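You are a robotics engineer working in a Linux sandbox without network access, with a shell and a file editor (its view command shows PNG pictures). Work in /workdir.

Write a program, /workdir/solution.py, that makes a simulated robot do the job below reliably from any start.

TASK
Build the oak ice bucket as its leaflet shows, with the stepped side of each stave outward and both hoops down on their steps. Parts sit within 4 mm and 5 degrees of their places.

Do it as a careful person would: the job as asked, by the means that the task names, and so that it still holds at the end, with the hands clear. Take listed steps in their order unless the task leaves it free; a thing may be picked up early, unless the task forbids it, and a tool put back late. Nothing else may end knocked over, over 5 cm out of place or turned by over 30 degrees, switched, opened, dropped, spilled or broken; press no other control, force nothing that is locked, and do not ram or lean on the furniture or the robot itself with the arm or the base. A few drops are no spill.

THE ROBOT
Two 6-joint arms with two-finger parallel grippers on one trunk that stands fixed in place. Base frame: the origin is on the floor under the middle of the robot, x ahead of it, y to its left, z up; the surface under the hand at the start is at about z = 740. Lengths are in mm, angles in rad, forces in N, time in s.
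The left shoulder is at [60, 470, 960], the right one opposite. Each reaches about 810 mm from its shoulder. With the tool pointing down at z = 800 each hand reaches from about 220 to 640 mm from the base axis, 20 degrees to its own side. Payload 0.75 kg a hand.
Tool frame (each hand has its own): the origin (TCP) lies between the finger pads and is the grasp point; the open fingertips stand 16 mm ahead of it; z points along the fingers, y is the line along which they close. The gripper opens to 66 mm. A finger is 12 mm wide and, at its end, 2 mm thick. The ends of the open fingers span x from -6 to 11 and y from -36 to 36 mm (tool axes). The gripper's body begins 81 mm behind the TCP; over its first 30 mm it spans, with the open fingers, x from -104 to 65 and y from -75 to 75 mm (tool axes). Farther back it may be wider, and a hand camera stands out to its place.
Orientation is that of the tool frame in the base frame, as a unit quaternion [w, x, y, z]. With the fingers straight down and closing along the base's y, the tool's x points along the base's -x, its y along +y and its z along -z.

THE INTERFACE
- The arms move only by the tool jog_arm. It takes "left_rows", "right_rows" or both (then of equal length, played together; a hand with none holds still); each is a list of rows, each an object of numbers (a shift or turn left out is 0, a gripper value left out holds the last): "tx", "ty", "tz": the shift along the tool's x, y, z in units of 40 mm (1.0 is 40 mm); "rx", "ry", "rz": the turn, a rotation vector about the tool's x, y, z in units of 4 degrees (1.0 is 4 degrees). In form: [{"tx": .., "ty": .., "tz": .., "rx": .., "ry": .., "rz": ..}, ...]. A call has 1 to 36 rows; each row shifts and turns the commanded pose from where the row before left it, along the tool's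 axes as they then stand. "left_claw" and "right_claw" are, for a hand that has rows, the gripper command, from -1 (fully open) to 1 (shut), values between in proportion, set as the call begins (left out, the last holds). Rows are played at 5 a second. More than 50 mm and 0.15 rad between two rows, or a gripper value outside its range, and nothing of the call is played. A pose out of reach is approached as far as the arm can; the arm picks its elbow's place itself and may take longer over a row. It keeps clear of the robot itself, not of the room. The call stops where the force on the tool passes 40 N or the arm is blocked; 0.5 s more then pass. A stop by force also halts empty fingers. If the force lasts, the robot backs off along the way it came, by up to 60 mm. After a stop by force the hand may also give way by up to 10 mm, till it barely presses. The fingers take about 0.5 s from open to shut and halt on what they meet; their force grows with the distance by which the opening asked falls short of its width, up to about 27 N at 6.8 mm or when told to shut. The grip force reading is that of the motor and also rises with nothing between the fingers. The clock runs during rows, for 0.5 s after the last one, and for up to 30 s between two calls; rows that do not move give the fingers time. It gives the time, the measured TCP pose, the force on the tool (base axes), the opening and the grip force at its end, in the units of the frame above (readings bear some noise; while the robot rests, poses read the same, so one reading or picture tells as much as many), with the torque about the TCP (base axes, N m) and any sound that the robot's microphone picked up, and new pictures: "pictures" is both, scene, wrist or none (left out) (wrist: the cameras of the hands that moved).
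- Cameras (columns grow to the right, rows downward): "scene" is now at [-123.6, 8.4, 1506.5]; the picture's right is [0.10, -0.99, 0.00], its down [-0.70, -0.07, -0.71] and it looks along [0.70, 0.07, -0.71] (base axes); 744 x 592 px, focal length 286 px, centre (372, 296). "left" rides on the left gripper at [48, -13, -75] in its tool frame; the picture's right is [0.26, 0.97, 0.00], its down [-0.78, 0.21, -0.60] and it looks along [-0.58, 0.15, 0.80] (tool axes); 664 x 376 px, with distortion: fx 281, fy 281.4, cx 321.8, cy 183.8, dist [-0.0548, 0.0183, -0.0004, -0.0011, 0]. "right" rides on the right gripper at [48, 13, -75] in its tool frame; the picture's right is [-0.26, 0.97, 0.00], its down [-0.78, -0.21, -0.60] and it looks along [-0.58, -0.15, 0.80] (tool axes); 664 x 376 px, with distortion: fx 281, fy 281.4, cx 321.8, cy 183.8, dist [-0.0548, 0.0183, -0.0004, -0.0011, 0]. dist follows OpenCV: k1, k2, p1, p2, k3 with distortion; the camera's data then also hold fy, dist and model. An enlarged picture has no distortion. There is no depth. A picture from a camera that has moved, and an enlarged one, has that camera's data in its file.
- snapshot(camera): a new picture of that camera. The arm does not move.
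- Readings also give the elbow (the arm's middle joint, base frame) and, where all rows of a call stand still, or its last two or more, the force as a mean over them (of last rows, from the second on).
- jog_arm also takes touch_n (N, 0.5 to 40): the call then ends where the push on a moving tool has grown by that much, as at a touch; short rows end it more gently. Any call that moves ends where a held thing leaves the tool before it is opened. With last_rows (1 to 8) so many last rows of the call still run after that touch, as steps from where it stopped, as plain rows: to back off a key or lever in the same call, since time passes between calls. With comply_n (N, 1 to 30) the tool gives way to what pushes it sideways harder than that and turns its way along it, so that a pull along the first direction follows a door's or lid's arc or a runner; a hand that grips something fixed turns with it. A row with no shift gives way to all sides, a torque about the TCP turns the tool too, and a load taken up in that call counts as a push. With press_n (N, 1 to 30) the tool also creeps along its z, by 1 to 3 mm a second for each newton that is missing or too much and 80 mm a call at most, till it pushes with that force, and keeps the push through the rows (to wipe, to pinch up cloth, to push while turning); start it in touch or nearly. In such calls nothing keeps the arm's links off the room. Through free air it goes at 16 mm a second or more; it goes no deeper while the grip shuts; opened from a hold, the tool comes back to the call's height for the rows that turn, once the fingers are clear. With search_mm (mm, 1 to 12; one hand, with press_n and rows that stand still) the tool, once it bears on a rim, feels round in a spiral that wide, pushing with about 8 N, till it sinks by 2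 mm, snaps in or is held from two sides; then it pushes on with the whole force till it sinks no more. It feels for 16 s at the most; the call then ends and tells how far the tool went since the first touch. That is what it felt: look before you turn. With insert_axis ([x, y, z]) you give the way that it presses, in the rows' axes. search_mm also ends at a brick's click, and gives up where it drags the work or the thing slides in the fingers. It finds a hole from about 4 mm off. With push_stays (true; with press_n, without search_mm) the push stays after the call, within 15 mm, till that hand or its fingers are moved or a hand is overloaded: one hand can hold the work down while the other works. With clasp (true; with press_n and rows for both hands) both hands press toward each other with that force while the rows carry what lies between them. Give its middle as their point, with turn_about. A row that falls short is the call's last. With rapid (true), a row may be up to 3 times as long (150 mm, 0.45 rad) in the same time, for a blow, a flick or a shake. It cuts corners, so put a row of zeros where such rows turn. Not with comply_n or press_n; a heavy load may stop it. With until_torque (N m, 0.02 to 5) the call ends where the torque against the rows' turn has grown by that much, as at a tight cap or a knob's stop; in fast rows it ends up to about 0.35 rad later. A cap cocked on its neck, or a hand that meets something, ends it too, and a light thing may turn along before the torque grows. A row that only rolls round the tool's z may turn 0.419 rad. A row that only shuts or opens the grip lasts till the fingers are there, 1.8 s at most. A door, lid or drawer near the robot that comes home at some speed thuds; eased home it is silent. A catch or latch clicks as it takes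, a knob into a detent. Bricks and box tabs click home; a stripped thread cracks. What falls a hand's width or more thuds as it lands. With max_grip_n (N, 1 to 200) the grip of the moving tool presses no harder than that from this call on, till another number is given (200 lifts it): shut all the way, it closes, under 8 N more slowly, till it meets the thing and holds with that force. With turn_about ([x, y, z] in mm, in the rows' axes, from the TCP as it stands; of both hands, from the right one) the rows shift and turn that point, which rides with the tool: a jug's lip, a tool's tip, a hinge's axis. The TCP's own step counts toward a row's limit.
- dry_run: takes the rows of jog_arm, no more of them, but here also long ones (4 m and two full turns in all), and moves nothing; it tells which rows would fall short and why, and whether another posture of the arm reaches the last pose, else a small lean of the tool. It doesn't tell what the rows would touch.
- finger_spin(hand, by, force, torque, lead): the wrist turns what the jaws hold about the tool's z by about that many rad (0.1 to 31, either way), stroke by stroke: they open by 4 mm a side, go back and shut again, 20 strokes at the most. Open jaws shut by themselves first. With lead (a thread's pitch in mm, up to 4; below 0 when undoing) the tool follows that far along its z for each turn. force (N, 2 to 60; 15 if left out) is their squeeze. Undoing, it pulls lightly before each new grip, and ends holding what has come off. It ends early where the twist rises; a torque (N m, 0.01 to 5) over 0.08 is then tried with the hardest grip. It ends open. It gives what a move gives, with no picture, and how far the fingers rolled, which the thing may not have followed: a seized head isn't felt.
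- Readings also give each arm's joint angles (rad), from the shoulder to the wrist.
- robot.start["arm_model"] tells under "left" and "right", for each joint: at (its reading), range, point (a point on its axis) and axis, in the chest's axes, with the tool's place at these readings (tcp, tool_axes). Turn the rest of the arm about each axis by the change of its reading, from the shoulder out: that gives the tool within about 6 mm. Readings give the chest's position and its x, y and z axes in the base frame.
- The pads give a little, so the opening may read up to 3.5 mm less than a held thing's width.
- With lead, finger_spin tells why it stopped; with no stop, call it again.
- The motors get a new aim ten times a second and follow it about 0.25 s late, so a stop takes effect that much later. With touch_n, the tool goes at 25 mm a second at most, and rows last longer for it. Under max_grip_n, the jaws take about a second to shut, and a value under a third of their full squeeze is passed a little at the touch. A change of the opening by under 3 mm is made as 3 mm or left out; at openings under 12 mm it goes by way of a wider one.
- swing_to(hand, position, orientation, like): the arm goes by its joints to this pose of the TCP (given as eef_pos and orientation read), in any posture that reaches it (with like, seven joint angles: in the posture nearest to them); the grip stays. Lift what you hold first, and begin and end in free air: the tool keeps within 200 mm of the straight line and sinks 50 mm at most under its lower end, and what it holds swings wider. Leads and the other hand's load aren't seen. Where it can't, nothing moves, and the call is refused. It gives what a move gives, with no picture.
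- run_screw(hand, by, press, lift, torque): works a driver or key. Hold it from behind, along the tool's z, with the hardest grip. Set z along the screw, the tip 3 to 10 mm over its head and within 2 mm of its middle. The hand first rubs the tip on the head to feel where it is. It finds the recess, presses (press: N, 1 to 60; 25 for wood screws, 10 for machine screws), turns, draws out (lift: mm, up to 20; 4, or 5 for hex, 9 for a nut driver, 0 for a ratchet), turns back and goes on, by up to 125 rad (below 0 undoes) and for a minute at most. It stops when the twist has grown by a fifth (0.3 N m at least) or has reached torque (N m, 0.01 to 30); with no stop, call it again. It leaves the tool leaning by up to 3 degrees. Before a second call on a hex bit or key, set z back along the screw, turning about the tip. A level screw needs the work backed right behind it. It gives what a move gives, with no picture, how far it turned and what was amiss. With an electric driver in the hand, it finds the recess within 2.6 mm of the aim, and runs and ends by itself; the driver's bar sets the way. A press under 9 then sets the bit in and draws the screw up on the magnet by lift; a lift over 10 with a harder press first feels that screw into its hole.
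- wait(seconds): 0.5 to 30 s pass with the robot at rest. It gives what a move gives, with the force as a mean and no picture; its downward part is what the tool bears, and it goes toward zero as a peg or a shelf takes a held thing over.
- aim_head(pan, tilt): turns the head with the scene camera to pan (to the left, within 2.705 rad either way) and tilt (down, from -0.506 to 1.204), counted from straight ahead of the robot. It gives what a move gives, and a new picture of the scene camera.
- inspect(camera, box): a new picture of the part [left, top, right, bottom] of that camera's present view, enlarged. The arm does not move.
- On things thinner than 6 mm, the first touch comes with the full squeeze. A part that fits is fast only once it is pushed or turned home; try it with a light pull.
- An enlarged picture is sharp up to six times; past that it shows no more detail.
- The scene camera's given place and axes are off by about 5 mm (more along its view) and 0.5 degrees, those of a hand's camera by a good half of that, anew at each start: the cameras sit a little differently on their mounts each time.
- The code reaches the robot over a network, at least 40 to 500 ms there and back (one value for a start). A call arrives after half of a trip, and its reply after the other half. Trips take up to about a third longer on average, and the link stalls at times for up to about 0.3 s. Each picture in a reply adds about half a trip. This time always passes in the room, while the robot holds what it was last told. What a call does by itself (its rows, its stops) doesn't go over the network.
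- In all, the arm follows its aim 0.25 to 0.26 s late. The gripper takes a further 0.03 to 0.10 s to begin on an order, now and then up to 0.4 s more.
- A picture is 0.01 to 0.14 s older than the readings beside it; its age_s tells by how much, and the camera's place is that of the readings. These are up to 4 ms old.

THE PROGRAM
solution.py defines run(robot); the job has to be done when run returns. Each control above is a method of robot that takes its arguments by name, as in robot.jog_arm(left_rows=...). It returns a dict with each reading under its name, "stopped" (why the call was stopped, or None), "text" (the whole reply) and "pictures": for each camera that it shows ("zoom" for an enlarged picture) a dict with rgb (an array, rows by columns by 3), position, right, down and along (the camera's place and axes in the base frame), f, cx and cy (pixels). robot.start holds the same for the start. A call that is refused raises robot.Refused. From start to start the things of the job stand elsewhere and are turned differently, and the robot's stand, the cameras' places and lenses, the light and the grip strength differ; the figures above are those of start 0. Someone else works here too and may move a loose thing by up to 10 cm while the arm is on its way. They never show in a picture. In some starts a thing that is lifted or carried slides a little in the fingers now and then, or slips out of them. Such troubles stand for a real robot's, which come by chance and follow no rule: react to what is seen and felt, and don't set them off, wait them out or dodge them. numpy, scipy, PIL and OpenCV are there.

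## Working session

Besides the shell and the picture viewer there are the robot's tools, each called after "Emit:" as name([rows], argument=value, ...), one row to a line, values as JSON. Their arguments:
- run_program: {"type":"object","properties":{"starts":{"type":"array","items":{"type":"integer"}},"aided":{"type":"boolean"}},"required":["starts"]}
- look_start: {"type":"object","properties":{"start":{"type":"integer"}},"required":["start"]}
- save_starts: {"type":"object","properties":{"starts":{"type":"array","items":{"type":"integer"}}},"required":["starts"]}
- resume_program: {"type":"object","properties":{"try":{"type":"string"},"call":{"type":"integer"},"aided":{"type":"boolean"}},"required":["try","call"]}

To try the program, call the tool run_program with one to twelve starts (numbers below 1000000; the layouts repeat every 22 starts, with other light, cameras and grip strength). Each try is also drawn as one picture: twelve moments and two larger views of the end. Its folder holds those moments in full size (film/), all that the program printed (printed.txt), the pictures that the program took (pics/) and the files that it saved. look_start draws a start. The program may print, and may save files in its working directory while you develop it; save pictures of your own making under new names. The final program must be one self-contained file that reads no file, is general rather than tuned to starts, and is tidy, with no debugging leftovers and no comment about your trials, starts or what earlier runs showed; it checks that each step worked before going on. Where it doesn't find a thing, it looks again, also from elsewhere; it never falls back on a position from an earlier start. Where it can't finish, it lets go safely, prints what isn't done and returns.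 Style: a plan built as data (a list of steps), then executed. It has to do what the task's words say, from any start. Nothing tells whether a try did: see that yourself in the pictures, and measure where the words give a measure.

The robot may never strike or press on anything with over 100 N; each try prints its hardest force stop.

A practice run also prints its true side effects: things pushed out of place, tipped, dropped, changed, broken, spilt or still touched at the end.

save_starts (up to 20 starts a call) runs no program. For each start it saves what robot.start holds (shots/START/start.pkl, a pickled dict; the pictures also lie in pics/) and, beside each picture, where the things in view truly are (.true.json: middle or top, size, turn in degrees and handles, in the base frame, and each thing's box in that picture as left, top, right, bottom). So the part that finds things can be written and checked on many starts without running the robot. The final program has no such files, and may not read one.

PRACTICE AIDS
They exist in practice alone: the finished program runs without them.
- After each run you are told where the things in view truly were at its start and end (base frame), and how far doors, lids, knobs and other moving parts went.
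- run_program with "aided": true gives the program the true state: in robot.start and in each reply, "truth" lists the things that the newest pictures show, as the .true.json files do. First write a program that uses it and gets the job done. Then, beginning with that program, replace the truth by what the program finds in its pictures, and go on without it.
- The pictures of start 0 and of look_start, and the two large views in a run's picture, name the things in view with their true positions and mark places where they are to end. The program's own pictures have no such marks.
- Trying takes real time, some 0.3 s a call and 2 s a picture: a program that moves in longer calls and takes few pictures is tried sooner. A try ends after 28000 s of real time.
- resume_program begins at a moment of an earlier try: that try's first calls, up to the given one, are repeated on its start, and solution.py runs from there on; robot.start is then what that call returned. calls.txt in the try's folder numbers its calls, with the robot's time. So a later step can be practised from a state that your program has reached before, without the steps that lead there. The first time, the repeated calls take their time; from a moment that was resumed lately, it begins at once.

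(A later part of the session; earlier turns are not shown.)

```bash
cd /workdir; cat src/p40_robot.py src/p45_calibration.py
```

```text
from p35_staves import *
# -------------------------------------------------------------- the robot

DOWN = np.diag([-1.0, 1.0, -1.0])
OPEN = 66.0


class Trouble(Exception):
    """A step did not go as planned."""


def finger_hulls(width, margin=0.0):
    """The two fingers in the tool frame, at this opening."""
    m = margin
    finger = np.r_[corners((-4 - m, 8 + m), (-m, 2 + m), (16 + m,)),
                   corners((-22 - m, 21 + m), (-m, 29 + m), (-48, -81))] + [0, width / 2, 0]
    return [finger, finger * [1, -1, 1]]


def body_hulls(side):
    """The hand without its fingers, in the tool frame: rail, cameras and wrist."""
    return [corners((-22, 22), (-64, 64), (-106, -78)),
            corners((-106, -22), (-23, 23), (-142, -90)),
            corners((22, 66), (-13 * side - 14, -13 * side + 14), (-104, -68)),
            corners((-32, 32), (-32, 32), (-225, -106))]


def strain(q):
    """How near a posture is to the arm's limits and to where it loses precision; 0 is easy."""
    margin = np.minimum(q - JOINT_LOW, JOINT_HIGH - q).min()
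    terms = [(q[2] - 2.3) / 0.45, (0.75 - q[2]) / 0.35, (0.35 - abs(q[4])) / 0.25, (0.35 - margin) / 0.25,
             (abs(q[3]) - 1.6) / 0.8]
    return sum(max(0, term) ** 2 for term in terms)


def mean_pose(poses):
    return frame(Rotation.from_matrix([T[:3, :3] for T in poses]).mean().as_matrix(),
                 np.mean([T[:3, 3] for T in poses], 0))


class Arm:
    """One arm: its calibration, its friction, where it is and was told to be, and its load.

    `load` is the shape in its fingers, and `held` that shape's pose in the tool frame.
    """

    def __init__(self, name, start):
        self.name, self.side = name, SIDE[name]
        self.read(start)
        self.offset = np.zeros(6)
        self.given_mount = inv(forward(self.side, self.reading)) @ given_pose(start["pictures"][name])
        self.mount = self.given_mount
        self.command = forward(self.side, self.reading)
        self.goal = self.reading.copy()
        self.trend = np.zeros(6)
        self.bias = np.zeros(6)
        self.load, self.held = None, None
        self.lag = np.radians([0.1, 0.9, 0.4, 0.3, 0.3, 0.35])
        self.sag = np.radians([0, -0.3, -0.1, 0, 0, 0])

    def read(self, reply):
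        self.reading = np.delete(np.array(reply[self.name + "_joint angles"], float), 2)
        self.width = reply[self.name + "_grip_width"]
        self.force = np.array(reply[self.name + "_force"])

    @property
    def joints(self):
        return self.reading + self.offset

    @property
    def pose(self):
        return forward(self.side, self.joints)

    def claw(self, opening):
        return {self.name + "_claw": float(np.clip(1 - 2 * opening / OPEN, -1, 1))}

    def hulls(self, margin=0.0):
        """The hand and its load, in the tool frame."""
        load = self.load.placed(self.held) if self.load else []
        return finger_hulls(self.width, margin) + body_hulls(self.side) + load

    def placed(self, q=None):
        """The hand, its load, the upper arm and the forearm, as they stand or at these joint angles."""
        tool, points, _ = chain(self.side, self.joints if q is None else q)
        knuckle = corners(*[(-32, 32)] * 3)
        return ([apply(tool, hull) for hull in self.hulls(1.5)]
                + [np.r_[knuckle + points[n], knuckle + points[n + 1]] for n in (1, 2)])

    def camera_pose(self, reading, given):
        """The true pose of the hand camera; its given pose is finer than the joint readings."""
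        fine = inv(forward(self.side, reading) @ self.given_mount) @ given
        return forward(self.side, reading + self.offset) @ self.mount @ fine

    def solve(self, T, like=None):
        return nearest_posture(self.side, T, self.goal if like is None else like)

    def easiest(self, T):
        return min(postures(self.side, T), key=strain, default=None)

    def line(self, q, T, step=12.0):
        """Joint angles along the straight way from q (left out) to the tool pose T, or None."""
        way = [q]
        for P in between(forward(self.side, q), T, step):
            way.append(self.solve(P, way[-1]))
            if way[-1] is None or np.abs(way[-1] - way[-2]).max() > 0.5:
                return None
        return way[1:]

    def lead(self, q):
        """The commanded pose that brings the joints from the last goal to q, against their friction."""
        self.trend = np.clip(self.trend + (q - self.goal) / 0.002, -1, 1)
        self.goal = q
        extra = self.bias + self.lag * self.trend + self.sag * gravity_torque(self.side, q)
        return forward(self.side, q - self.offset + extra)

    def tool_for_view(self, eye, target, down):
        """The tool pose that shows the target above the fingers, seen from the eye."""
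        z = unit(target - eye)
        y = unit(down - z * (z @ down))
        return frame(np.array([np.cross(y, z), y, z]).T @ rot_x(-0.28), eye) @ inv(self.mount)


def row(A, B):
    """The row from pose A toward pose B, rounded as the robot takes it, and the pose it leads to."""
    step = inv(A) @ B
    values = np.r_[step[:3, 3] / 40, rotvec(step[:3, :3]) / np.radians(4)].round(2)
    return (dict(zip(("tx", "ty", "tz", "rx", "ry", "rz"), values.tolist())),
            A @ frame(rot(values[3:] * np.radians(4)), values[:3] * 40))


def joint_way(side, start, end, step=32.0):
    """Joint angles from start (left out) to end, in steps that suit one row each."""
    count = max(1, int(np.ceil(np.abs(end - start).max() / 0.17)))
    while True:
        way = np.linspace(start, end, count + 1)
        poses = [forward(side, q) for q in way]
        worst = max(max(norm(d[:3]) / step, norm(d[3:]) / 0.11)
                    for d in itertools.starmap(difference, itertools.pairwise(poses)))
        if worst <= 1:
            return list(way[1:])
        count = int(np.ceil(count * worst))


class Rig:
    """The robot, moved and read in true coordinates."""

    def __init__(self, robot):
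        self.robot = robot
        self.reply = robot.start
        self.arms = {name: Arm(name, robot.start) for name in SIDE}
        self.left, self.right = self.arms.values()
        self.pictures = dict(robot.start["pictures"])
        self.head_error = np.eye(4)

    def call(self, control, **arguments):
        self.reply = getattr(self.robot, control)(**arguments)
        for arm in self.arms.values():
            arm.read(self.reply)
        for arm in self.arms.values():
            gone = "left the tool" in str(self.reply["stopped"]) and arm.width < 2.5
            if arm.load and (gone or arm.load in (STAVE, LID.shape) and arm.width < 1.5):
                arm.load = None
                self.resync(arm)
                raise Trouble(f"what the {arm.name} hand held has slipped out")
        return self.reply

    def send(self, commands, settle=2, **options):
        """Plays commanded poses, one list for each arm; gives the reason for a stop, if any."""
        ways = {arm: [P for A, B in itertools.pairwise([arm.command] + poses) for P in between(A, B, 48, 0.145)]
                for arm, poses in commands.items()}
        length = max(map(len, ways.values())) + settle
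        for first in range(0, length, 36):
            rows = {arm.name + "_rows": [] for arm in ways}
            for arm, way in ways.items():
                for n in range(first, min(first + 36, length)):
                    values, arm.command = row(arm.command, way[min(n, len(way) - 1)])
                    rows[arm.name + "_rows"].append(values)
            if self.call("jog_arm", **rows, **options)["stopped"]:
                for arm in ways:
                    self.resync(arm)
                return self.reply["stopped"]
        return None

    def resync(self, arm):
        """After a stop the robot has set its command to where the tool got."""
        arm.goal = arm.joints
        arm.command = forward(arm.side, arm.reading)

    def swing(self, arm, T, like):
        """Commands a nearby pose outright, in the posture with about these joint readings."""
        x, y, z, w = Rotation.from_matrix(T[:3, :3]).as_quat().tolist()
        stopped = self.call("swing_to", hand=arm.name, position=T[:3, 3].tolist(), orientation=[w, x, y, z],
                            like=np.insert(like, 2, 0).tolist())["stopped"]
        arm.command = T
        if stopped:
            self.resync(arm)
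        return stopped

    def anchor(self, arm, q):
        """Ends the drift that rows gather."""
        with contextlib.suppress(self.robot.Refused):
            self.swing(arm, arm.lead(q), q - arm.offset)

    def follow(self, ways, **options):
        return self.send({arm: [arm.lead(q) for q in way] for arm, way in ways.items()}, **options)

    def straight(self, arm, T, step=12.0, **options):
        way = arm.line(arm.goal, T, step)
        if way is None:
            raise Trouble("a straight move leaves the arm's reach")
        return self.follow({arm: way}, **options)

    def approach(self, arm, T, back, stages=(24, 8, 0), **options):
        """Goes to T against the direction `back`; each stage makes up for what the last fell short."""
        for distance in stages:
            arm.bias += np.clip(0.8 * (arm.goal - arm.joints), -0.02, 0.02)
            stopped = self.straight(arm, shift(*back * distance) @ T, 4 + distance / 2, **options)
            if stopped:
                return stopped
        return None

    def other(self, arm):
        return self.right if arm is self.left else self.left

    def route(self, arm, goal, cloud, floor):
        """The joint angles along a way to the goal that keeps clear of the points and over the floor."""
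        body = Body(arm.hulls())
        cloud = np.concatenate([cloud, surface(self.other(arm).placed(), 25)])

        def room(q):
            T = forward(arm.side, q)
            return min(body.gap(T, cloud), body.height(T) - floor)

        def raised(q, angle):
            return np.clip(q + np.array([0, -1, 0.3, 0, 0.5, 0]) * angle, JOINT_LOW, JOINT_HIGH)

        def lifted(q, height):
            T = shift(z=height) @ forward(arm.side, q)
            return (arm.line(q, T, 25) or [raised(q, height / 450)])[-1]

        home = arm.solve(frame(DOWN, (350, 330 * arm.side, 1100)))
        vias = [[]] + [[lifted(arm.goal, a), lifted(goal, b)]
                       for a, b in itertools.product((0, 70, 160), repeat=2)][1:]
        vias += [[lifted(arm.goal, a), home, lifted(goal, a)] for a in (0, 70, 160)]
        needed = min(20, room(arm.goal) - 2, room(goal) - 2)
        best, least = None, np.inf
        for via in vias:
            way = [q for a, b in itertools.pairwise([arm.goal] + via + [goal]) for q in joint_way(arm.side, a, b)]
            if len(way) < least:
                rooms = np.array([room(q) for q in way + [(a + b) / 2 for a, b in itertools.pairwise(way)]])
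                cost = len(way) + 0.5 * np.square(1 - rooms / 50).sum() + 10 * max(0, needed - rooms.min())
                if rooms.min() > min(needed, 4) and cost < least:
                    best, least = way, cost
        if best is None:
            raise Trouble(f"the {arm.name} arm finds no free way")
        return best

    def travel(self, arm, goal, cloud, floor=TABLE_Z, opening=None):
        if goal is None:
            raise Trouble(f"a place is out of the {arm.name} arm's reach")
        if opening is None and np.abs(goal - arm.goal).max() < 0.002:
            return
        way = self.route(arm, goal, cloud, floor)
        arm.bias = np.zeros(6)
        if self.follow({arm: way}, settle=1, **({} if opening is None else arm.claw(opening))):
            raise Trouble(f"the {arm.name} arm was stopped on its way: {self.reply['stopped']}")
        self.anchor(arm, goal)

    def grip(self, arm, opening, **options):
        return self.send({arm: [arm.command]}, **arm.claw(opening), **options)

    def back_off(self, arm, way):
        """Shifts the hand from where it truly is, as far along the way as it reaches."""
        arm.goal, arm.bias = arm.joints, np.zeros(6)
        for share in (1, 0.6, 0.3):
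            line = arm.line(arm.goal, shift(*share * way) @ arm.pose, 8)
            if line:
                return self.follow({arm: line}, settle=1)
        return None

    def turn_head(self, pan, tilt):
        self.pictures["scene"] = self.call("aim_head", pan=float(pan), tilt=float(tilt))["pictures"]["scene"]

    def camera(self, name):
        """The named camera as it stands, with its whole field."""
        picture = self.pictures[name]
        if name == "scene":
            return Camera(picture, given_pose(picture) @ self.head_error)
        return Camera(picture, self.arms[name].pose @ self.arms[name].mount)

    def look(self, name, points, hiders=()):
        """An enlarged view that takes in these points, with the robot and the hiders left out."""
        camera = self.camera(name)
        hiders = list(hiders)
        for arm in self.arms.values():
            hulls = arm.placed()
            hiders += hulls[:2] if arm.name == name else hulls[:6] + hulls[-2:]
        size = np.array([camera.width, camera.height])
        pixels = np.clip(camera.project(points), 0, size)
        half = size / 2 * np.clip((np.ptp(pixels, axis=0) / size).max(), 1 / 6, 1)
        middle = np.clip((pixels.min(0) + pixels.max(0)) / 2, half, size - half)
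        box = np.rint(np.r_[middle - half, middle + half]).astype(int).tolist()
        picture = self.robot.inspect(camera=name, box=box)["pictures"]["zoom"]
        if name == "scene":
            return View(picture, given_pose(picture) @ self.head_error, hiders)
        arm = self.arms[name]
        return View(picture, arm.camera_pose(arm.reading, given_pose(picture)), hiders)
from p40_robot import *
# -------------------------------------------------------------- calibration

CLEAR_Z = 885.0
CLEAR_X = 660.0


def wall(x):
    """Keeps the hands from the leaflet, which leans back behind the work."""
    y, z = np.mgrid[-400:400:20, 0:400:20].reshape(2, -1)
    return np.float32(np.c_[x + 0.2 * z, y, TABLE_Z + z])


def viewpoints(arm, target, eyes, cloud, floor):
    """Easy postures in free air from which the hand's camera sees the target."""
    body, found = Body(arm.hulls()), []
    for eye, roll in itertools.product(eyes, np.arange(8) * np.pi / 4):
        T = arm.tool_for_view(eye, target, rot_z(roll)[0])
        q = arm.easiest(T)
        if q is not None and strain(q) < 0.7 and T[0, 3] > 230:
            if min(body.height(T) - floor, body.gap(T, cloud)) > 30:
                found.append(q)
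    return found


def telling_postures(arm, target, count):
    """Postures that between them show every error of the arm, in an order that keeps ways short."""
    rng = np.random.default_rng(1)
    eyes = target + unit(rng.normal(size=(90, 3)) * [0.7, 0.7, 0] + UP) * rng.uniform(230, 380, (90, 1))
    options, chosen, known = [], [], np.eye(15)
    for q in viewpoints(arm, target, eyes, wall(CLEAR_X - 30), CLEAR_Z):
        T, points, axes = chain(arm.side, q)
        R, lever = T[:3, :3], target - (T @ arm.mount)[:3, 3]
        J = np.c_[0.125 * np.r_[np.cross(axes, target - points).T, 100 * axes.T], 6 * np.r_[R, 0 * R],
                  0.0125 * np.r_[np.cross(R.T, lever).T, 100 * R], 50 * np.eye(6)[:, [0, 1, 5]]]
        options.append((q, J.T @ J))
    while options and len(chosen) < count:
        q, news = options.pop(np.argmax([np.linalg.slogdet(known + news)[1] for _, news in options]))
        known = known + news
        chosen.append(q)
    tour = [arm.goal]
    while chosen:
        tour.append(chosen.pop(np.argmin([np.abs(q - tour[-1]).max() for q in chosen])))
    return tour[1:]


def calibrate(sightings, guess):
    """Finds joint offsets and camera mounts from sightings of the bottom; gives its pose and the misfit.

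    A sighting is (arm, joint reading, given camera pose, the bottom's pose in the camera).
    """
    arms = list(dict.fromkeys(arm for arm, *_ in sightings))
    for arm in arms:
        arm.given_mount = mean_pose([inv(forward(arm.side, reading)) @ given
                                     for owner, reading, given, _ in sightings if owner is arm])
    prior = np.r_[np.tile([0.03, 0.01, 0.01, 0.06, 0.06, 0.06, 2.5, 2.5, 2.5, 0.005, 0.005, 0.005], len(arms)),
                  30, 30, 0.5, 0.001, 0.001, 1]

    def misfits(x):
        for n, arm in enumerate(arms):
            arm.offset = x[12 * n:12 * n + 6].copy()
            arm.mount = nudge(arm.given_mount, x[12 * n + 6:12 * n + 12])
        bottom = nudge(guess, x[-6:])
        errors = np.array([difference(bottom, arm.camera_pose(reading, given) @ seen)
                           for arm, reading, given, seen in sightings])
        errors[:, 5] = (errors[:, 5] + np.pi / SLOTS) % (2 * np.pi / SLOTS) - np.pi / SLOTS
        return errors / [0.4, 0.4, 0.4, 0.005, 0.005, 0.003]

    x = adjust(misfits, prior, (100, 20, 6, 3, 3, 3))
    return nudge(guess, x[-6:]), np.abs(misfits(x)).max(1)
```

```bash
cd /workdir; cat src/p50_grips.py src/p55_bench.py
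```

```text
from p45_calibration import *
# ----------------------------------------------------------- choosing grips


@dataclass
class Grip:
    """A tool pose to close the fingers at, and how to come and go."""
    cost: float
    arm: Arm
    pose: np.ndarray
    opening: float
    width: float = 8.0
    lift: np.ndarray = None

    def back(self, distance):
        return self.pose @ shift(z=-distance)


@functools.cache
def hand(side, opening):
    return Body(finger_hulls(opening) + body_hulls(side))


def near(cloud, point, radius):
    return cloud[norm(cloud - np.float32(point)) < radius]


def effort(arm, poses):
    """The worst strain at these tool poses; infinite if one is out of reach."""
    found = [arm.easiest(T) for T in poses]
    return np.inf if any(q is None for q in found) else max(map(strain, found))


def face_grip(point, angle, side):
    """Fingers on a stave's faces at this point, from the top turned by `angle` toward x.

    The hand's camera is on that side of the stave's x.
    """
    return frame(rot_y(angle) @ DOWN @ rot_z(0 if side < 0 else np.pi), point) @ shift(-2, 0, -8)


def top_grip(side, lean):
    return face_grip((0, -0.5, STAVE_HALF - 18), side * lean, side)


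TENON_GRIPS = [face_grip((0, 2.5, -39), np.pi + angle, side) for angle in (0, 0.6, -0.6) for side in (1, -1)]
FLANK_GRIPS = [face_grip((0, 1, -4), angle, side) for angle in (1.4, -1.4) for side in (1, -1)]


def pinch_table():
    """Ways to pinch a stave by its sides (axis 0) or its faces (axis 1), cheapest first, as columns."""
    sections = [(0, 0, 0, -55, 17.5), (1, 0, 0, -55, 6.5)]
    for along in (0, -12, 12, -24, 24, -39, 44):
        radius = next(r for r, z in STAVE_PROFILE[1::2] if along < z)
        back = STAVE_BACK * np.cos(STAVE_WEDGE) - SLOT_RING
        edge, crown = radius * np.cos(STAVE_WEDGE) - SLOT_RING, radius - SLOT_RING
        sections += [(0, 0, (back + edge) / 2, along, 2 * radius * np.sin(STAVE_WEDGE)),
                     (1, 0, (back + crown) / 2, along, crown - back)]
    ways = itertools.product((0, 0.22, -0.22, 0.45, -0.45), (0, 0.45, -0.45),
                             (0, 0.25, -0.25, 0.5, -0.5, 0.65, -0.65, 0.8, -0.8), (0, np.pi), (10, 6, 3.5, 2, 0.5))
    table = np.array([section + way for section, way in itertools.product(sections, ways)])
    axis, _, _, along, _, roll, yaw, tilt, _, depth = table.T
    cost = (((along + 4) / 35) ** 2 + 2.5 * np.abs(roll) + 7 * np.abs(yaw) + tilt ** 2
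            + (1 + 2 * axis) * np.interp(depth, (0.5, 3.5, 10), (1.3, 0.4, 0)))
    return np.c_[cost, table][np.argsort(cost)].T


PINCHES = pinch_table()


def stave_holds(arm, S):
    """Tool poses within the arm's reach that pinch a stave at S, as (cost, pose, width)."""
    cost, axis, *centre, width, roll, yaw, tilt, flip, depth = PINCHES
    closing = S[:3, axis.astype(int)]
    slope = np.arcsin(np.clip(closing[2], -1, 1)) + roll
    T = np.tile(np.eye(4), (len(cost), 1, 1))
    T[:, :3, :3] = (Rotation.from_euler("ZXY", np.c_[heading(closing) - np.pi / 2 + yaw, slope, tilt + np.pi])
                    * Rotation.from_rotvec(np.outer(flip, UP))).as_matrix()
    depth = depth + width / 2 * np.abs(np.sin(roll))
    T[:, :3, 3] = apply(S, np.transpose(centre)) - 2 * T[:, :3, 0] + (depth - 16)[:, None] * T[:, :3, 2]
    fine = ((np.abs(slope) < 0.8) & (hand(arm.side, 36).height(T) > TABLE_Z + 0.3)
            & (norm(T[:, :3, 3] - HAND * T[:, :3, 2] - shoulder(arm.side)) < 598))
    return zip(cost[fine], T[fine], width[fine])


def lift_way(arm, S):
    """Out of the rack's groove for a stave that stands; else up, and a little toward the arm."""
    if S[2, 2] > 0.97:
        return S[:3, 2]
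    return unit(UP + 0.2 * unit((shoulder(arm.side) - S[:3, 3]) * [1, 1, 0]))


def pick_grip(arm, S, cloud, wished=(), shunned=(), limit=np.inf):
    """The cheapest grip on the stave at S that has room among the points, or None.

    `wished` are further (cost, pose, width) to choose from; `shunned` are tool poses that failed.
    """
    close, around = near(cloud, S[:3, 3], 110), near(cloud, S[:3, 3], 330)
    around = around[around[:, 2] > S[2, 3] + 15]
    both = np.r_[close, np.float32(apply(S, STAVE_POINTS))]
    lift = lift_way(arm, S)
    covered = 4.0 * (min(STAVE_BODY.gap(shift(*lift * h) @ S, close, 1) for h in (8, 18, 32)) < -1.5)
    best = None
    for cost, T, width in sorted([*wished, *stave_holds(arm, S)], key=lambda hold: hold[0]):
        cost += covered
        if cost >= limit:
            break
        cost += effort(arm, [T])
        cost += sum(2.0 for P in shunned if norm(T[:3, 3] - P[:3, 3]) < 15 and T[:3, 1] @ P[:3, 1] > 0.9)
        if cost >= limit or hand(arm.side, round(width)).gap(T, close, 1) < -0.5:
            continue
        cost += 0.5 * effort(arm, [T @ shift(z=-60), shift(*lift * 35) @ T])
        for spare in (16, 9) if width > 20 else (28, 14):
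            body = hand(arm.side, round(width + spare))
            if cost >= limit or body.height(T) < TABLE_Z or body.gap(T, both, 1) < -0.3:
                continue
            fingers = min(body.gap(T @ shift(z=-back), both, 6) for back in (3, 12, 25))
            rest = min(body.gap(T @ shift(z=-back), around, 12) for back in (0, 30, 60))
            total = cost + 0.12 * (6 - fingers) ** 2 + 0.01 * (12 - rest) ** 2
            if min(fingers, rest) > 0.3 and total < limit:
                best, limit = Grip(total, arm, T, round(width + spare), width, lift), total
    return best


def free_sides(slot, filled):
    """The sides of a slot, as signs of a stave's x, where no stave stands yet."""
    return [side for side in (1, -1) if (slot - side) % SLOTS not in filled]


def slot_entry(home, free):
    """Where a stave waits before it goes to its seat: over it, and clear of its neighbours."""
    return home @ shift(8 * sum(free), 0 if len(free) == 2 else 22, 45)


def seating_cost(arm, bottom, slot, filled, G):
    """How hard it is to seat a stave that the arm holds by the grip G."""
    home, free = seat(bottom, slot), free_sides(slot, filled)
    lean = np.arccos(np.clip(-G[2, 2], -1, 1))
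    camera = apply(G, arm.mount[:3, 3])
    if abs(G[1, 1]) < 0.97 or lean > 0.85 or apply(G, [0, 0, 8])[2] < 25 or abs(camera[0]) < 35:
        return np.inf
    cost = effort(arm, [shift(z=-6) @ home @ G, shift(z=45) @ home @ G, slot_entry(home, free) @ G]) + (lean / 0.5) ** 2
    cost += 3 * (camera[0] * free[0] < 0) if len(free) == 1 else 0
    cost += 0 if free else 2 * (1 + home[0, 1])
    if cost < np.inf and len(free) < 2:
        beside = [apply(inv(home) @ seat(bottom, slot - side), STAVE_POINTS) for side in (1, -1) if side not in free]
        if hand(arm.side, 20).gap(G, np.float32(np.concatenate(beside)), 2) < 1:
            return np.inf
    return cost


class SlotOrder:
    """The ways to fill the bottom's slots, each next to the last, and what they cost."""

    def __init__(self, arms, bottom):
        self.arms, self.bottom = arms, bottom
        self.grips = functools.cache(self._grips)
        self.remaining = functools.cache(self._remaining)

    @staticmethod
    def of(rig, bench):
        """The bench's order of slots, worked out anew if the bucket has moved."""
        if bench.order is None or not alike(bench.order.bottom, bench.bottom, 5, 0.05):
            bench.order = SlotOrder(list(rig.arms.values()), bench.bottom)
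        return bench.order

    @staticmethod
    def next_slots(filled):
        return [slot for slot in range(SLOTS)
                if slot not in filled and (not filled or len(free_sides(slot, filled)) < 2)]

    def _grips(self, slot, free):
        beside = {(slot - side) % SLOTS for side in (1, -1) if side not in free}
        grips = itertools.product(self.arms, free or (1, -1), (0, 0.15, 0.3, 0.45, 0.6, 0.75))
        costs = [(seating_cost(arm, self.bottom, slot, beside, top_grip(side, lean)), arm, top_grip(side, lean))
                 for arm, side, lean in grips]
        return [entry for entry in costs if entry[0] < np.inf]

    def options(self, filled):
        """Each way to seat the next stave, as (cost with all that follows, arm, slot, grip)."""
        return [(cost + self.remaining(filled | {slot}), arm, slot, G) for slot in self.next_slots(filled)
                for cost, arm, G in self.grips(slot, tuple(free_sides(slot, filled)))]

    def _remaining(self, filled):
        if len(filled) == SLOTS:
            return 0.0
        return min([1e3 + self.remaining(filled | {self.next_slots(filled)[0]})]
                   + [cost + 0.8 * (arm.name == "left") for cost, arm, *_ in self.options(filled)])


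def fits_beside(giver, taker, G, opening=36):
    """Whether the taker can come to the grip G on the giver's stave, and the giver leave again."""
    T = giver.held @ G
    theirs = surface(finger_hulls(giver.width + 16) + finger_hulls(giver.width) + body_hulls(giver.side), 8)
    ways = [T @ shift(z=-back) for back in (0, 20, 50)] + [shift(z=back) @ T for back in (20, 50)]
    return min(hand(taker.side, opening).gap(P, theirs, 10) for P in ways) > 4


TURNS = Rotation.random(700, random_state=0).as_matrix()


def meetings(giver, taker, grips, spots, onward):
    """Postures of both arms for handing a stave over, as (cost, giver's, taker's, grip), cheapest first.

    Spots are (cost, point); `onward` is where the taker goes next.
    """
    found = []
    for G, (extra, spot) in itertools.product(grips, spots):
        poses = np.tile(shift(*spot), (len(TURNS), 1, 1))
        poses[:, :3, :3] = TURNS
        tools = {giver: poses @ inv(giver.held), taker: poses @ G}
        likely = np.ones(len(TURNS), bool)
        for arm, T in tools.items():
            wrists = T[:, :3, 3] - HAND * T[:, :3, 2]
            likely &= (norm(wrists - shoulder(arm.side)) < 590) & (wrists[:, 2] > 930) & (wrists[:, 1] * arm.side > -30)
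        found += [(extra, tools[giver][n], tools[taker][n], G) for n in np.nonzero(likely)[0]]
    costed = []
    for n in np.random.default_rng(0).permutation(len(found))[:1500]:
        extra, giving, taking, G = found[n]
        p, q = giver.easiest(giving), taker.easiest(taking)
        if p is not None and q is not None:
            travel = np.abs(p - giver.goal).max() + np.abs(q - onward).max()
            costed.append((extra + 2 * (strain(p) + strain(q)) + 0.4 * travel, p, q, G))
    return sorted(costed, key=lambda entry: entry[0])
from p50_grips import *
# ---------------------------------------------------- keeping track of things

BOTTOM_POINTS = surface(BOTTOM.hulls, 5.0)
CLOSE = (3, 3, 3, 0.01, 0.01, 0.015)
HEAD_AIMS = [(0.1, 0.8), (-0.15, 0.75), (0.35, 0.85)]
SIDE_VIEWS = [(-0.2, 0, 1), (-0.3, -0.7, 1), (-0.6, 0.3, 1)]


class Bench:
    """Where the things on the table are, as last seen."""

    def __init__(self):
        self.bottom = None
        self.rack = None
        self.filled = frozenset()
        self.mounted = []
        self.rounds = {}
        self.staves = []
        self.misses = []
        self.failed_grips = []
        self.surveys = 0
        self.front = np.inf
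        self.order = None

    def bucket(self):
        """The bucket as far as it is built, about the bottom's origin."""
        return Assembly([(BOTTOM, np.eye(4), 1.0)] + [(STAVE, seat(np.eye(4), slot), 0.3) for slot in self.filled]
                        + [(part.shape, shift(z=part.place), 0.5) for part in self.mounted])

    def bucket_points(self):
        points = [BOTTOM_POINTS] + [apply(seat(np.eye(4), slot), STAVE_POINTS) for slot in self.filled]
        return apply(self.bottom, np.concatenate(points + [part.points + part.place * UP for part in self.mounted]))

    def furnishings(self, but=None):
        """Points on the rack and on the round parts that wait on the tray."""
        points = [apply(self.rounds[part.name], part.points) for part in ROUNDS
                  if part.name in self.rounds and part is not but]
        return np.float32(np.concatenate(points + [apply(self.rack, RACK_POINTS)]))

    def cloud(self, but=None):
        """Points on everything but one loose stave or round part."""
        points = [apply(S, STAVE_POINTS) for S, _ in self.staves if S is not but]
        far = max([CLEAR_X] + [S[0, 3] + 40 for S, _ in self.staves])
        return np.float32(np.concatenate(points + [self.furnishings(but), self.bucket_points(), wall(far)]))

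    def doubt(self, S, points):
        """What it costs to go for a stave that was seen with this score."""
        return max(0, 330 - points) / 30 + 4 * sum(norm(S[:3, 3] - spot) < 30 for spot in self.misses)


def parked(arm):
    return arm.easiest(frame(DOWN, (300, 540 * arm.side, 1100)))


def vantage(arm, target, way, distance, cloud):
    """A posture from which the hand's camera sees the target from about this way and distance."""
    rng = np.random.default_rng(0)
    for spread in (0.1, 0.2, 0.35, 0.6):
        eyes = target + distance * unit(unit(way) + rng.normal(size=(10, 3)) * spread)
        found = viewpoints(arm, target, eyes, cloud, CLEAR_Z)
        if found:
            return min(found, key=lambda q: np.abs(q - parked(arm)).max())
    return parked(arm)


def survey_spot(bench):
    """Where to look for staves: about the surest one, or else over the table in turn."""
    likely = [S[:3, 3] for S, points in sorted(bench.staves, key=lambda stave: bench.doubt(*stave))
              if bench.doubt(S, points) < 7.5]
    if likely:
        return np.r_[np.mean(near(np.array(likely), likely[0], 220), 0)[:2], TABLE_Z + 20]
    x, y, _ = bench.rack[:3, 3]
    spots = [(x, y), (x - 110, y + 90), (x + 60, y - 170), bench.bottom[:2, 3], (x + 70, y + 130), (x - 120, y - 100)]
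    return np.r_[spots[bench.surveys % len(spots)], TABLE_Z + 20]


def rest(rig, bench, arm):
    """Takes an arm out of the other's way; the left one waits where it overlooks the staves."""
    if arm.name == "left" and len(bench.filled) < SLOTS:
        goal = vantage(arm, survey_spot(bench), (0, 0.8, 1), 410, wall(CLEAR_X - 30))
    else:
        goal = arm.easiest(frame(DOWN, (310, 330 * arm.side, 1040)))
    rig.travel(arm, goal, bench.cloud(), TABLE_Z + 40)


def wide_look(rig, arm, spot):
    across = rig.camera(arm.name).pose[:3, 0]
    return rig.look(arm.name, [spot - 280 * across, spot + 280 * across])


def survey(rig, bench):
    """Finds the rack and the loose staves, from the head and from two places of the left hand."""
    arm, spot = rig.left, survey_spot(bench)
    rest(rig, bench, arm)
    views = [rig.look("scene", drum(spot, 270, TABLE_Z, TABLE_Z + 60)), wide_look(rig, arm, spot)]
    way = SIDE_VIEWS[bench.surveys % len(SIDE_VIEWS)]
    rig.travel(arm, vantage(arm, spot, way, 400, wall(CLEAR_X - 30)), bench.cloud(), CLEAR_Z)
    views.append(wide_look(rig, arm, spot))
    bench.surveys += 1
    if norm(spot - bench.rack[:3, 3]) < 170:
        bench.rack = find_rack(views, bench.rack)
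    bucket = bench.bucket()
    views = [view.besides(RACK, bench.rack).besides(bucket, bench.bottom) for view in views]
    bench.staves = find_staves(views, lambda points: norm(points - spot) < 330,
                               np.float32(np.r_[bench.furnishings(), bench.bucket_points()]),
                               [S for S, _ in bench.staves], 100)


def bucket_in(view, bench, hulls=(), spread=2.0):
    """The bucket's pose in a view, close to where it is known to be, and the share of it that shows."""
    bucket = bench.bucket()
    view = view.behind(bucket.placed(bench.bottom) + list(hulls))
    T, _ = fit([view], bucket, bench.bottom, np.array([1, 1, 1, 0, 0, 0.006]) * spread, 8, 1, CLOSE)
    return T, support([view], bucket, T)


def find_bucket(rig, bench):
    """Follows the bucket, should it have been pushed or moved."""
    bucket = bench.bucket()
    for radius in (110, 230):
        view = rig.look("scene", drum(bench.bottom[:3, 3], radius, TABLE_Z, TABLE_Z + 140))
        guess = bench.bottom
        if radius > 110:
            x, y, z = guess[:3, 3]
            grid = itertools.product(np.arange(-140, 141, 5), np.arange(-140, 141, 5), np.radians([-10, 0, 10]))
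            poses = np.array([frame(rot_z(yaw) @ guess[:3, :3], (x + dx, y + dy, z)) for dx, dy, yaw in grid])
            guess = search([view], BOTTOM, poses, LEVEL)[0]
            guess = search([view], bucket, np.array([guess @ frame(rot_z(yaw)) for yaw in np.radians(range(0, 360, 6))]),
                           LEVEL, 20)[0]
        view = view.behind(bucket.placed(guess))
        T, _ = fit([view], bucket, guess, [3, 3, 0, 0, 0, 0.03], 12, 1, LEVEL)
        if support([view], bucket, T) > 0.35:
            bench.bottom = T
            view = view.besides(bucket, T)
            bench.filled |= {slot for slot in SlotOrder.next_slots(bench.filled)
                             if support([view.behind(STAVE.placed(seat(T, slot)))], STAVE, seat(T, slot)) > 0.52}
            return
    raise Trouble("the bucket is not to be seen")


def aligned_views(rig, bench, arm, points, cameras=("scene",)):
    """The hand's view and those of other cameras, each set right by the bucket in it; and the tool's pose."""
    load = arm.load.placed(arm.pose @ arm.held) if arm.load else []
    points = np.r_[points, drum(bench.bottom[:3, 3], 78, TABLE_Z + 10, bench.bottom[2, 3])]
    views, tool = [], arm.pose
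    for name in (arm.name, *cameras):
        view = rig.look(name, points)
        T, share = bucket_in(view, bench, load)
        if share > 0.33:
            views.append(view.moved(bench.bottom @ inv(T)).besides(bench.bucket(), bench.bottom))
            if name == arm.name:
                tool = views[0].pose @ inv(arm.mount)
    if not views:
        raise Trouble("the bucket is not where it was")
    return views, tool


# ------------------------------------------------------------ getting ready

def learn_arms(rig, bench):
    """Shows the bottom to both hand cameras from many postures, which tells where the hands truly are."""
    for arm in rig.arms.values():
        arm.offset = np.zeros(6)
        rig.anchor(arm, arm.joints)
    rig.follow({arm: joint_way(arm.side, arm.goal, parked(arm)) for arm in rig.arms.values()})
    for aim in HEAD_AIMS:
        rig.turn_head(*aim)
        rough, _ = find_bottom(rig.look("scene", drum((490, 10), 260, TABLE_Z, TABLE_Z + 30)))
        if rough is not None:
            scene = rig.look("scene", drum(rough[:3, 3], 100, TABLE_Z, TABLE_Z + 30))
            seen, points = find_bottom(scene)
            if points > 400:
                break
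    else:
        raise Trouble("the bucket's bottom is not to be seen")
    guess = frame(rot_z(heading(seen[:, 0])), (*seen[:2, 3], TABLE_Z + BOTTOM_HEIGHT))
    sightings = []
    for arm in rig.arms.values():
        for q in telling_postures(arm, guess[:3, 3], 8):
            rig.travel(arm, q, wall(CLEAR_X - 30), CLEAR_Z)
            view = rig.look(arm.name, drum(guess[:3, 3], 105, TABLE_Z, TABLE_Z + 50))
            T, points = find_bottom(view)
            if points > 600:
                sightings.append((arm, arm.reading, view.given, inv(view.pose) @ T))
        rig.travel(arm, parked(arm), wall(CLEAR_X - 30), CLEAR_Z)
        if sum(owner is arm for owner, *_ in sightings) < 5:
            raise Trouble(f"the {arm.name} hand's camera saw the bottom too seldom")
    bench.bottom, misfits = calibrate(sightings, guess)
    for arm in rig.arms.values():
        arm.goal = arm.goal + arm.offset
    if np.sort(misfits)[-3] > 8:
        raise Trouble("the pictures of the bottom do not agree")
    slots = np.round((heading(bench.bottom[:, 0]) - heading(seen[:, 0])) * SLOTS / (2 * np.pi))
    seen = seen @ frame(rot_z(slots * 2 * np.pi / SLOTS))
    rig.head_error = inv(scene.given) @ bench.bottom @ inv(seen) @ scene.pose


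def find_parts(rig, bench):
    """Finds the rack, the staves, the hoops, the liner and the lid."""
    x, y, _ = bench.bottom[:3, 3]
    bench.rack = find_rack([rig.look("scene", drum((510, 270), 280, TABLE_Z, TABLE_Z + 60))])
    for radius in (300, 240, 380):
        missing = [part for part in ROUNDS if part.name not in bench.rounds]
        if missing:
            view = rig.look("scene", drum((480, y - 290), radius, TABLE_Z, TABLE_Z + 60))
            bench.rounds.update({name: T for name, (T, _) in find_rounds(view, missing).items()})
    bench.front = min([x] + [T[0, 3] for T in bench.rounds.values()])
    survey(rig, bench)
    if len(bench.staves) < SLOTS:
        survey(rig, bench)
```

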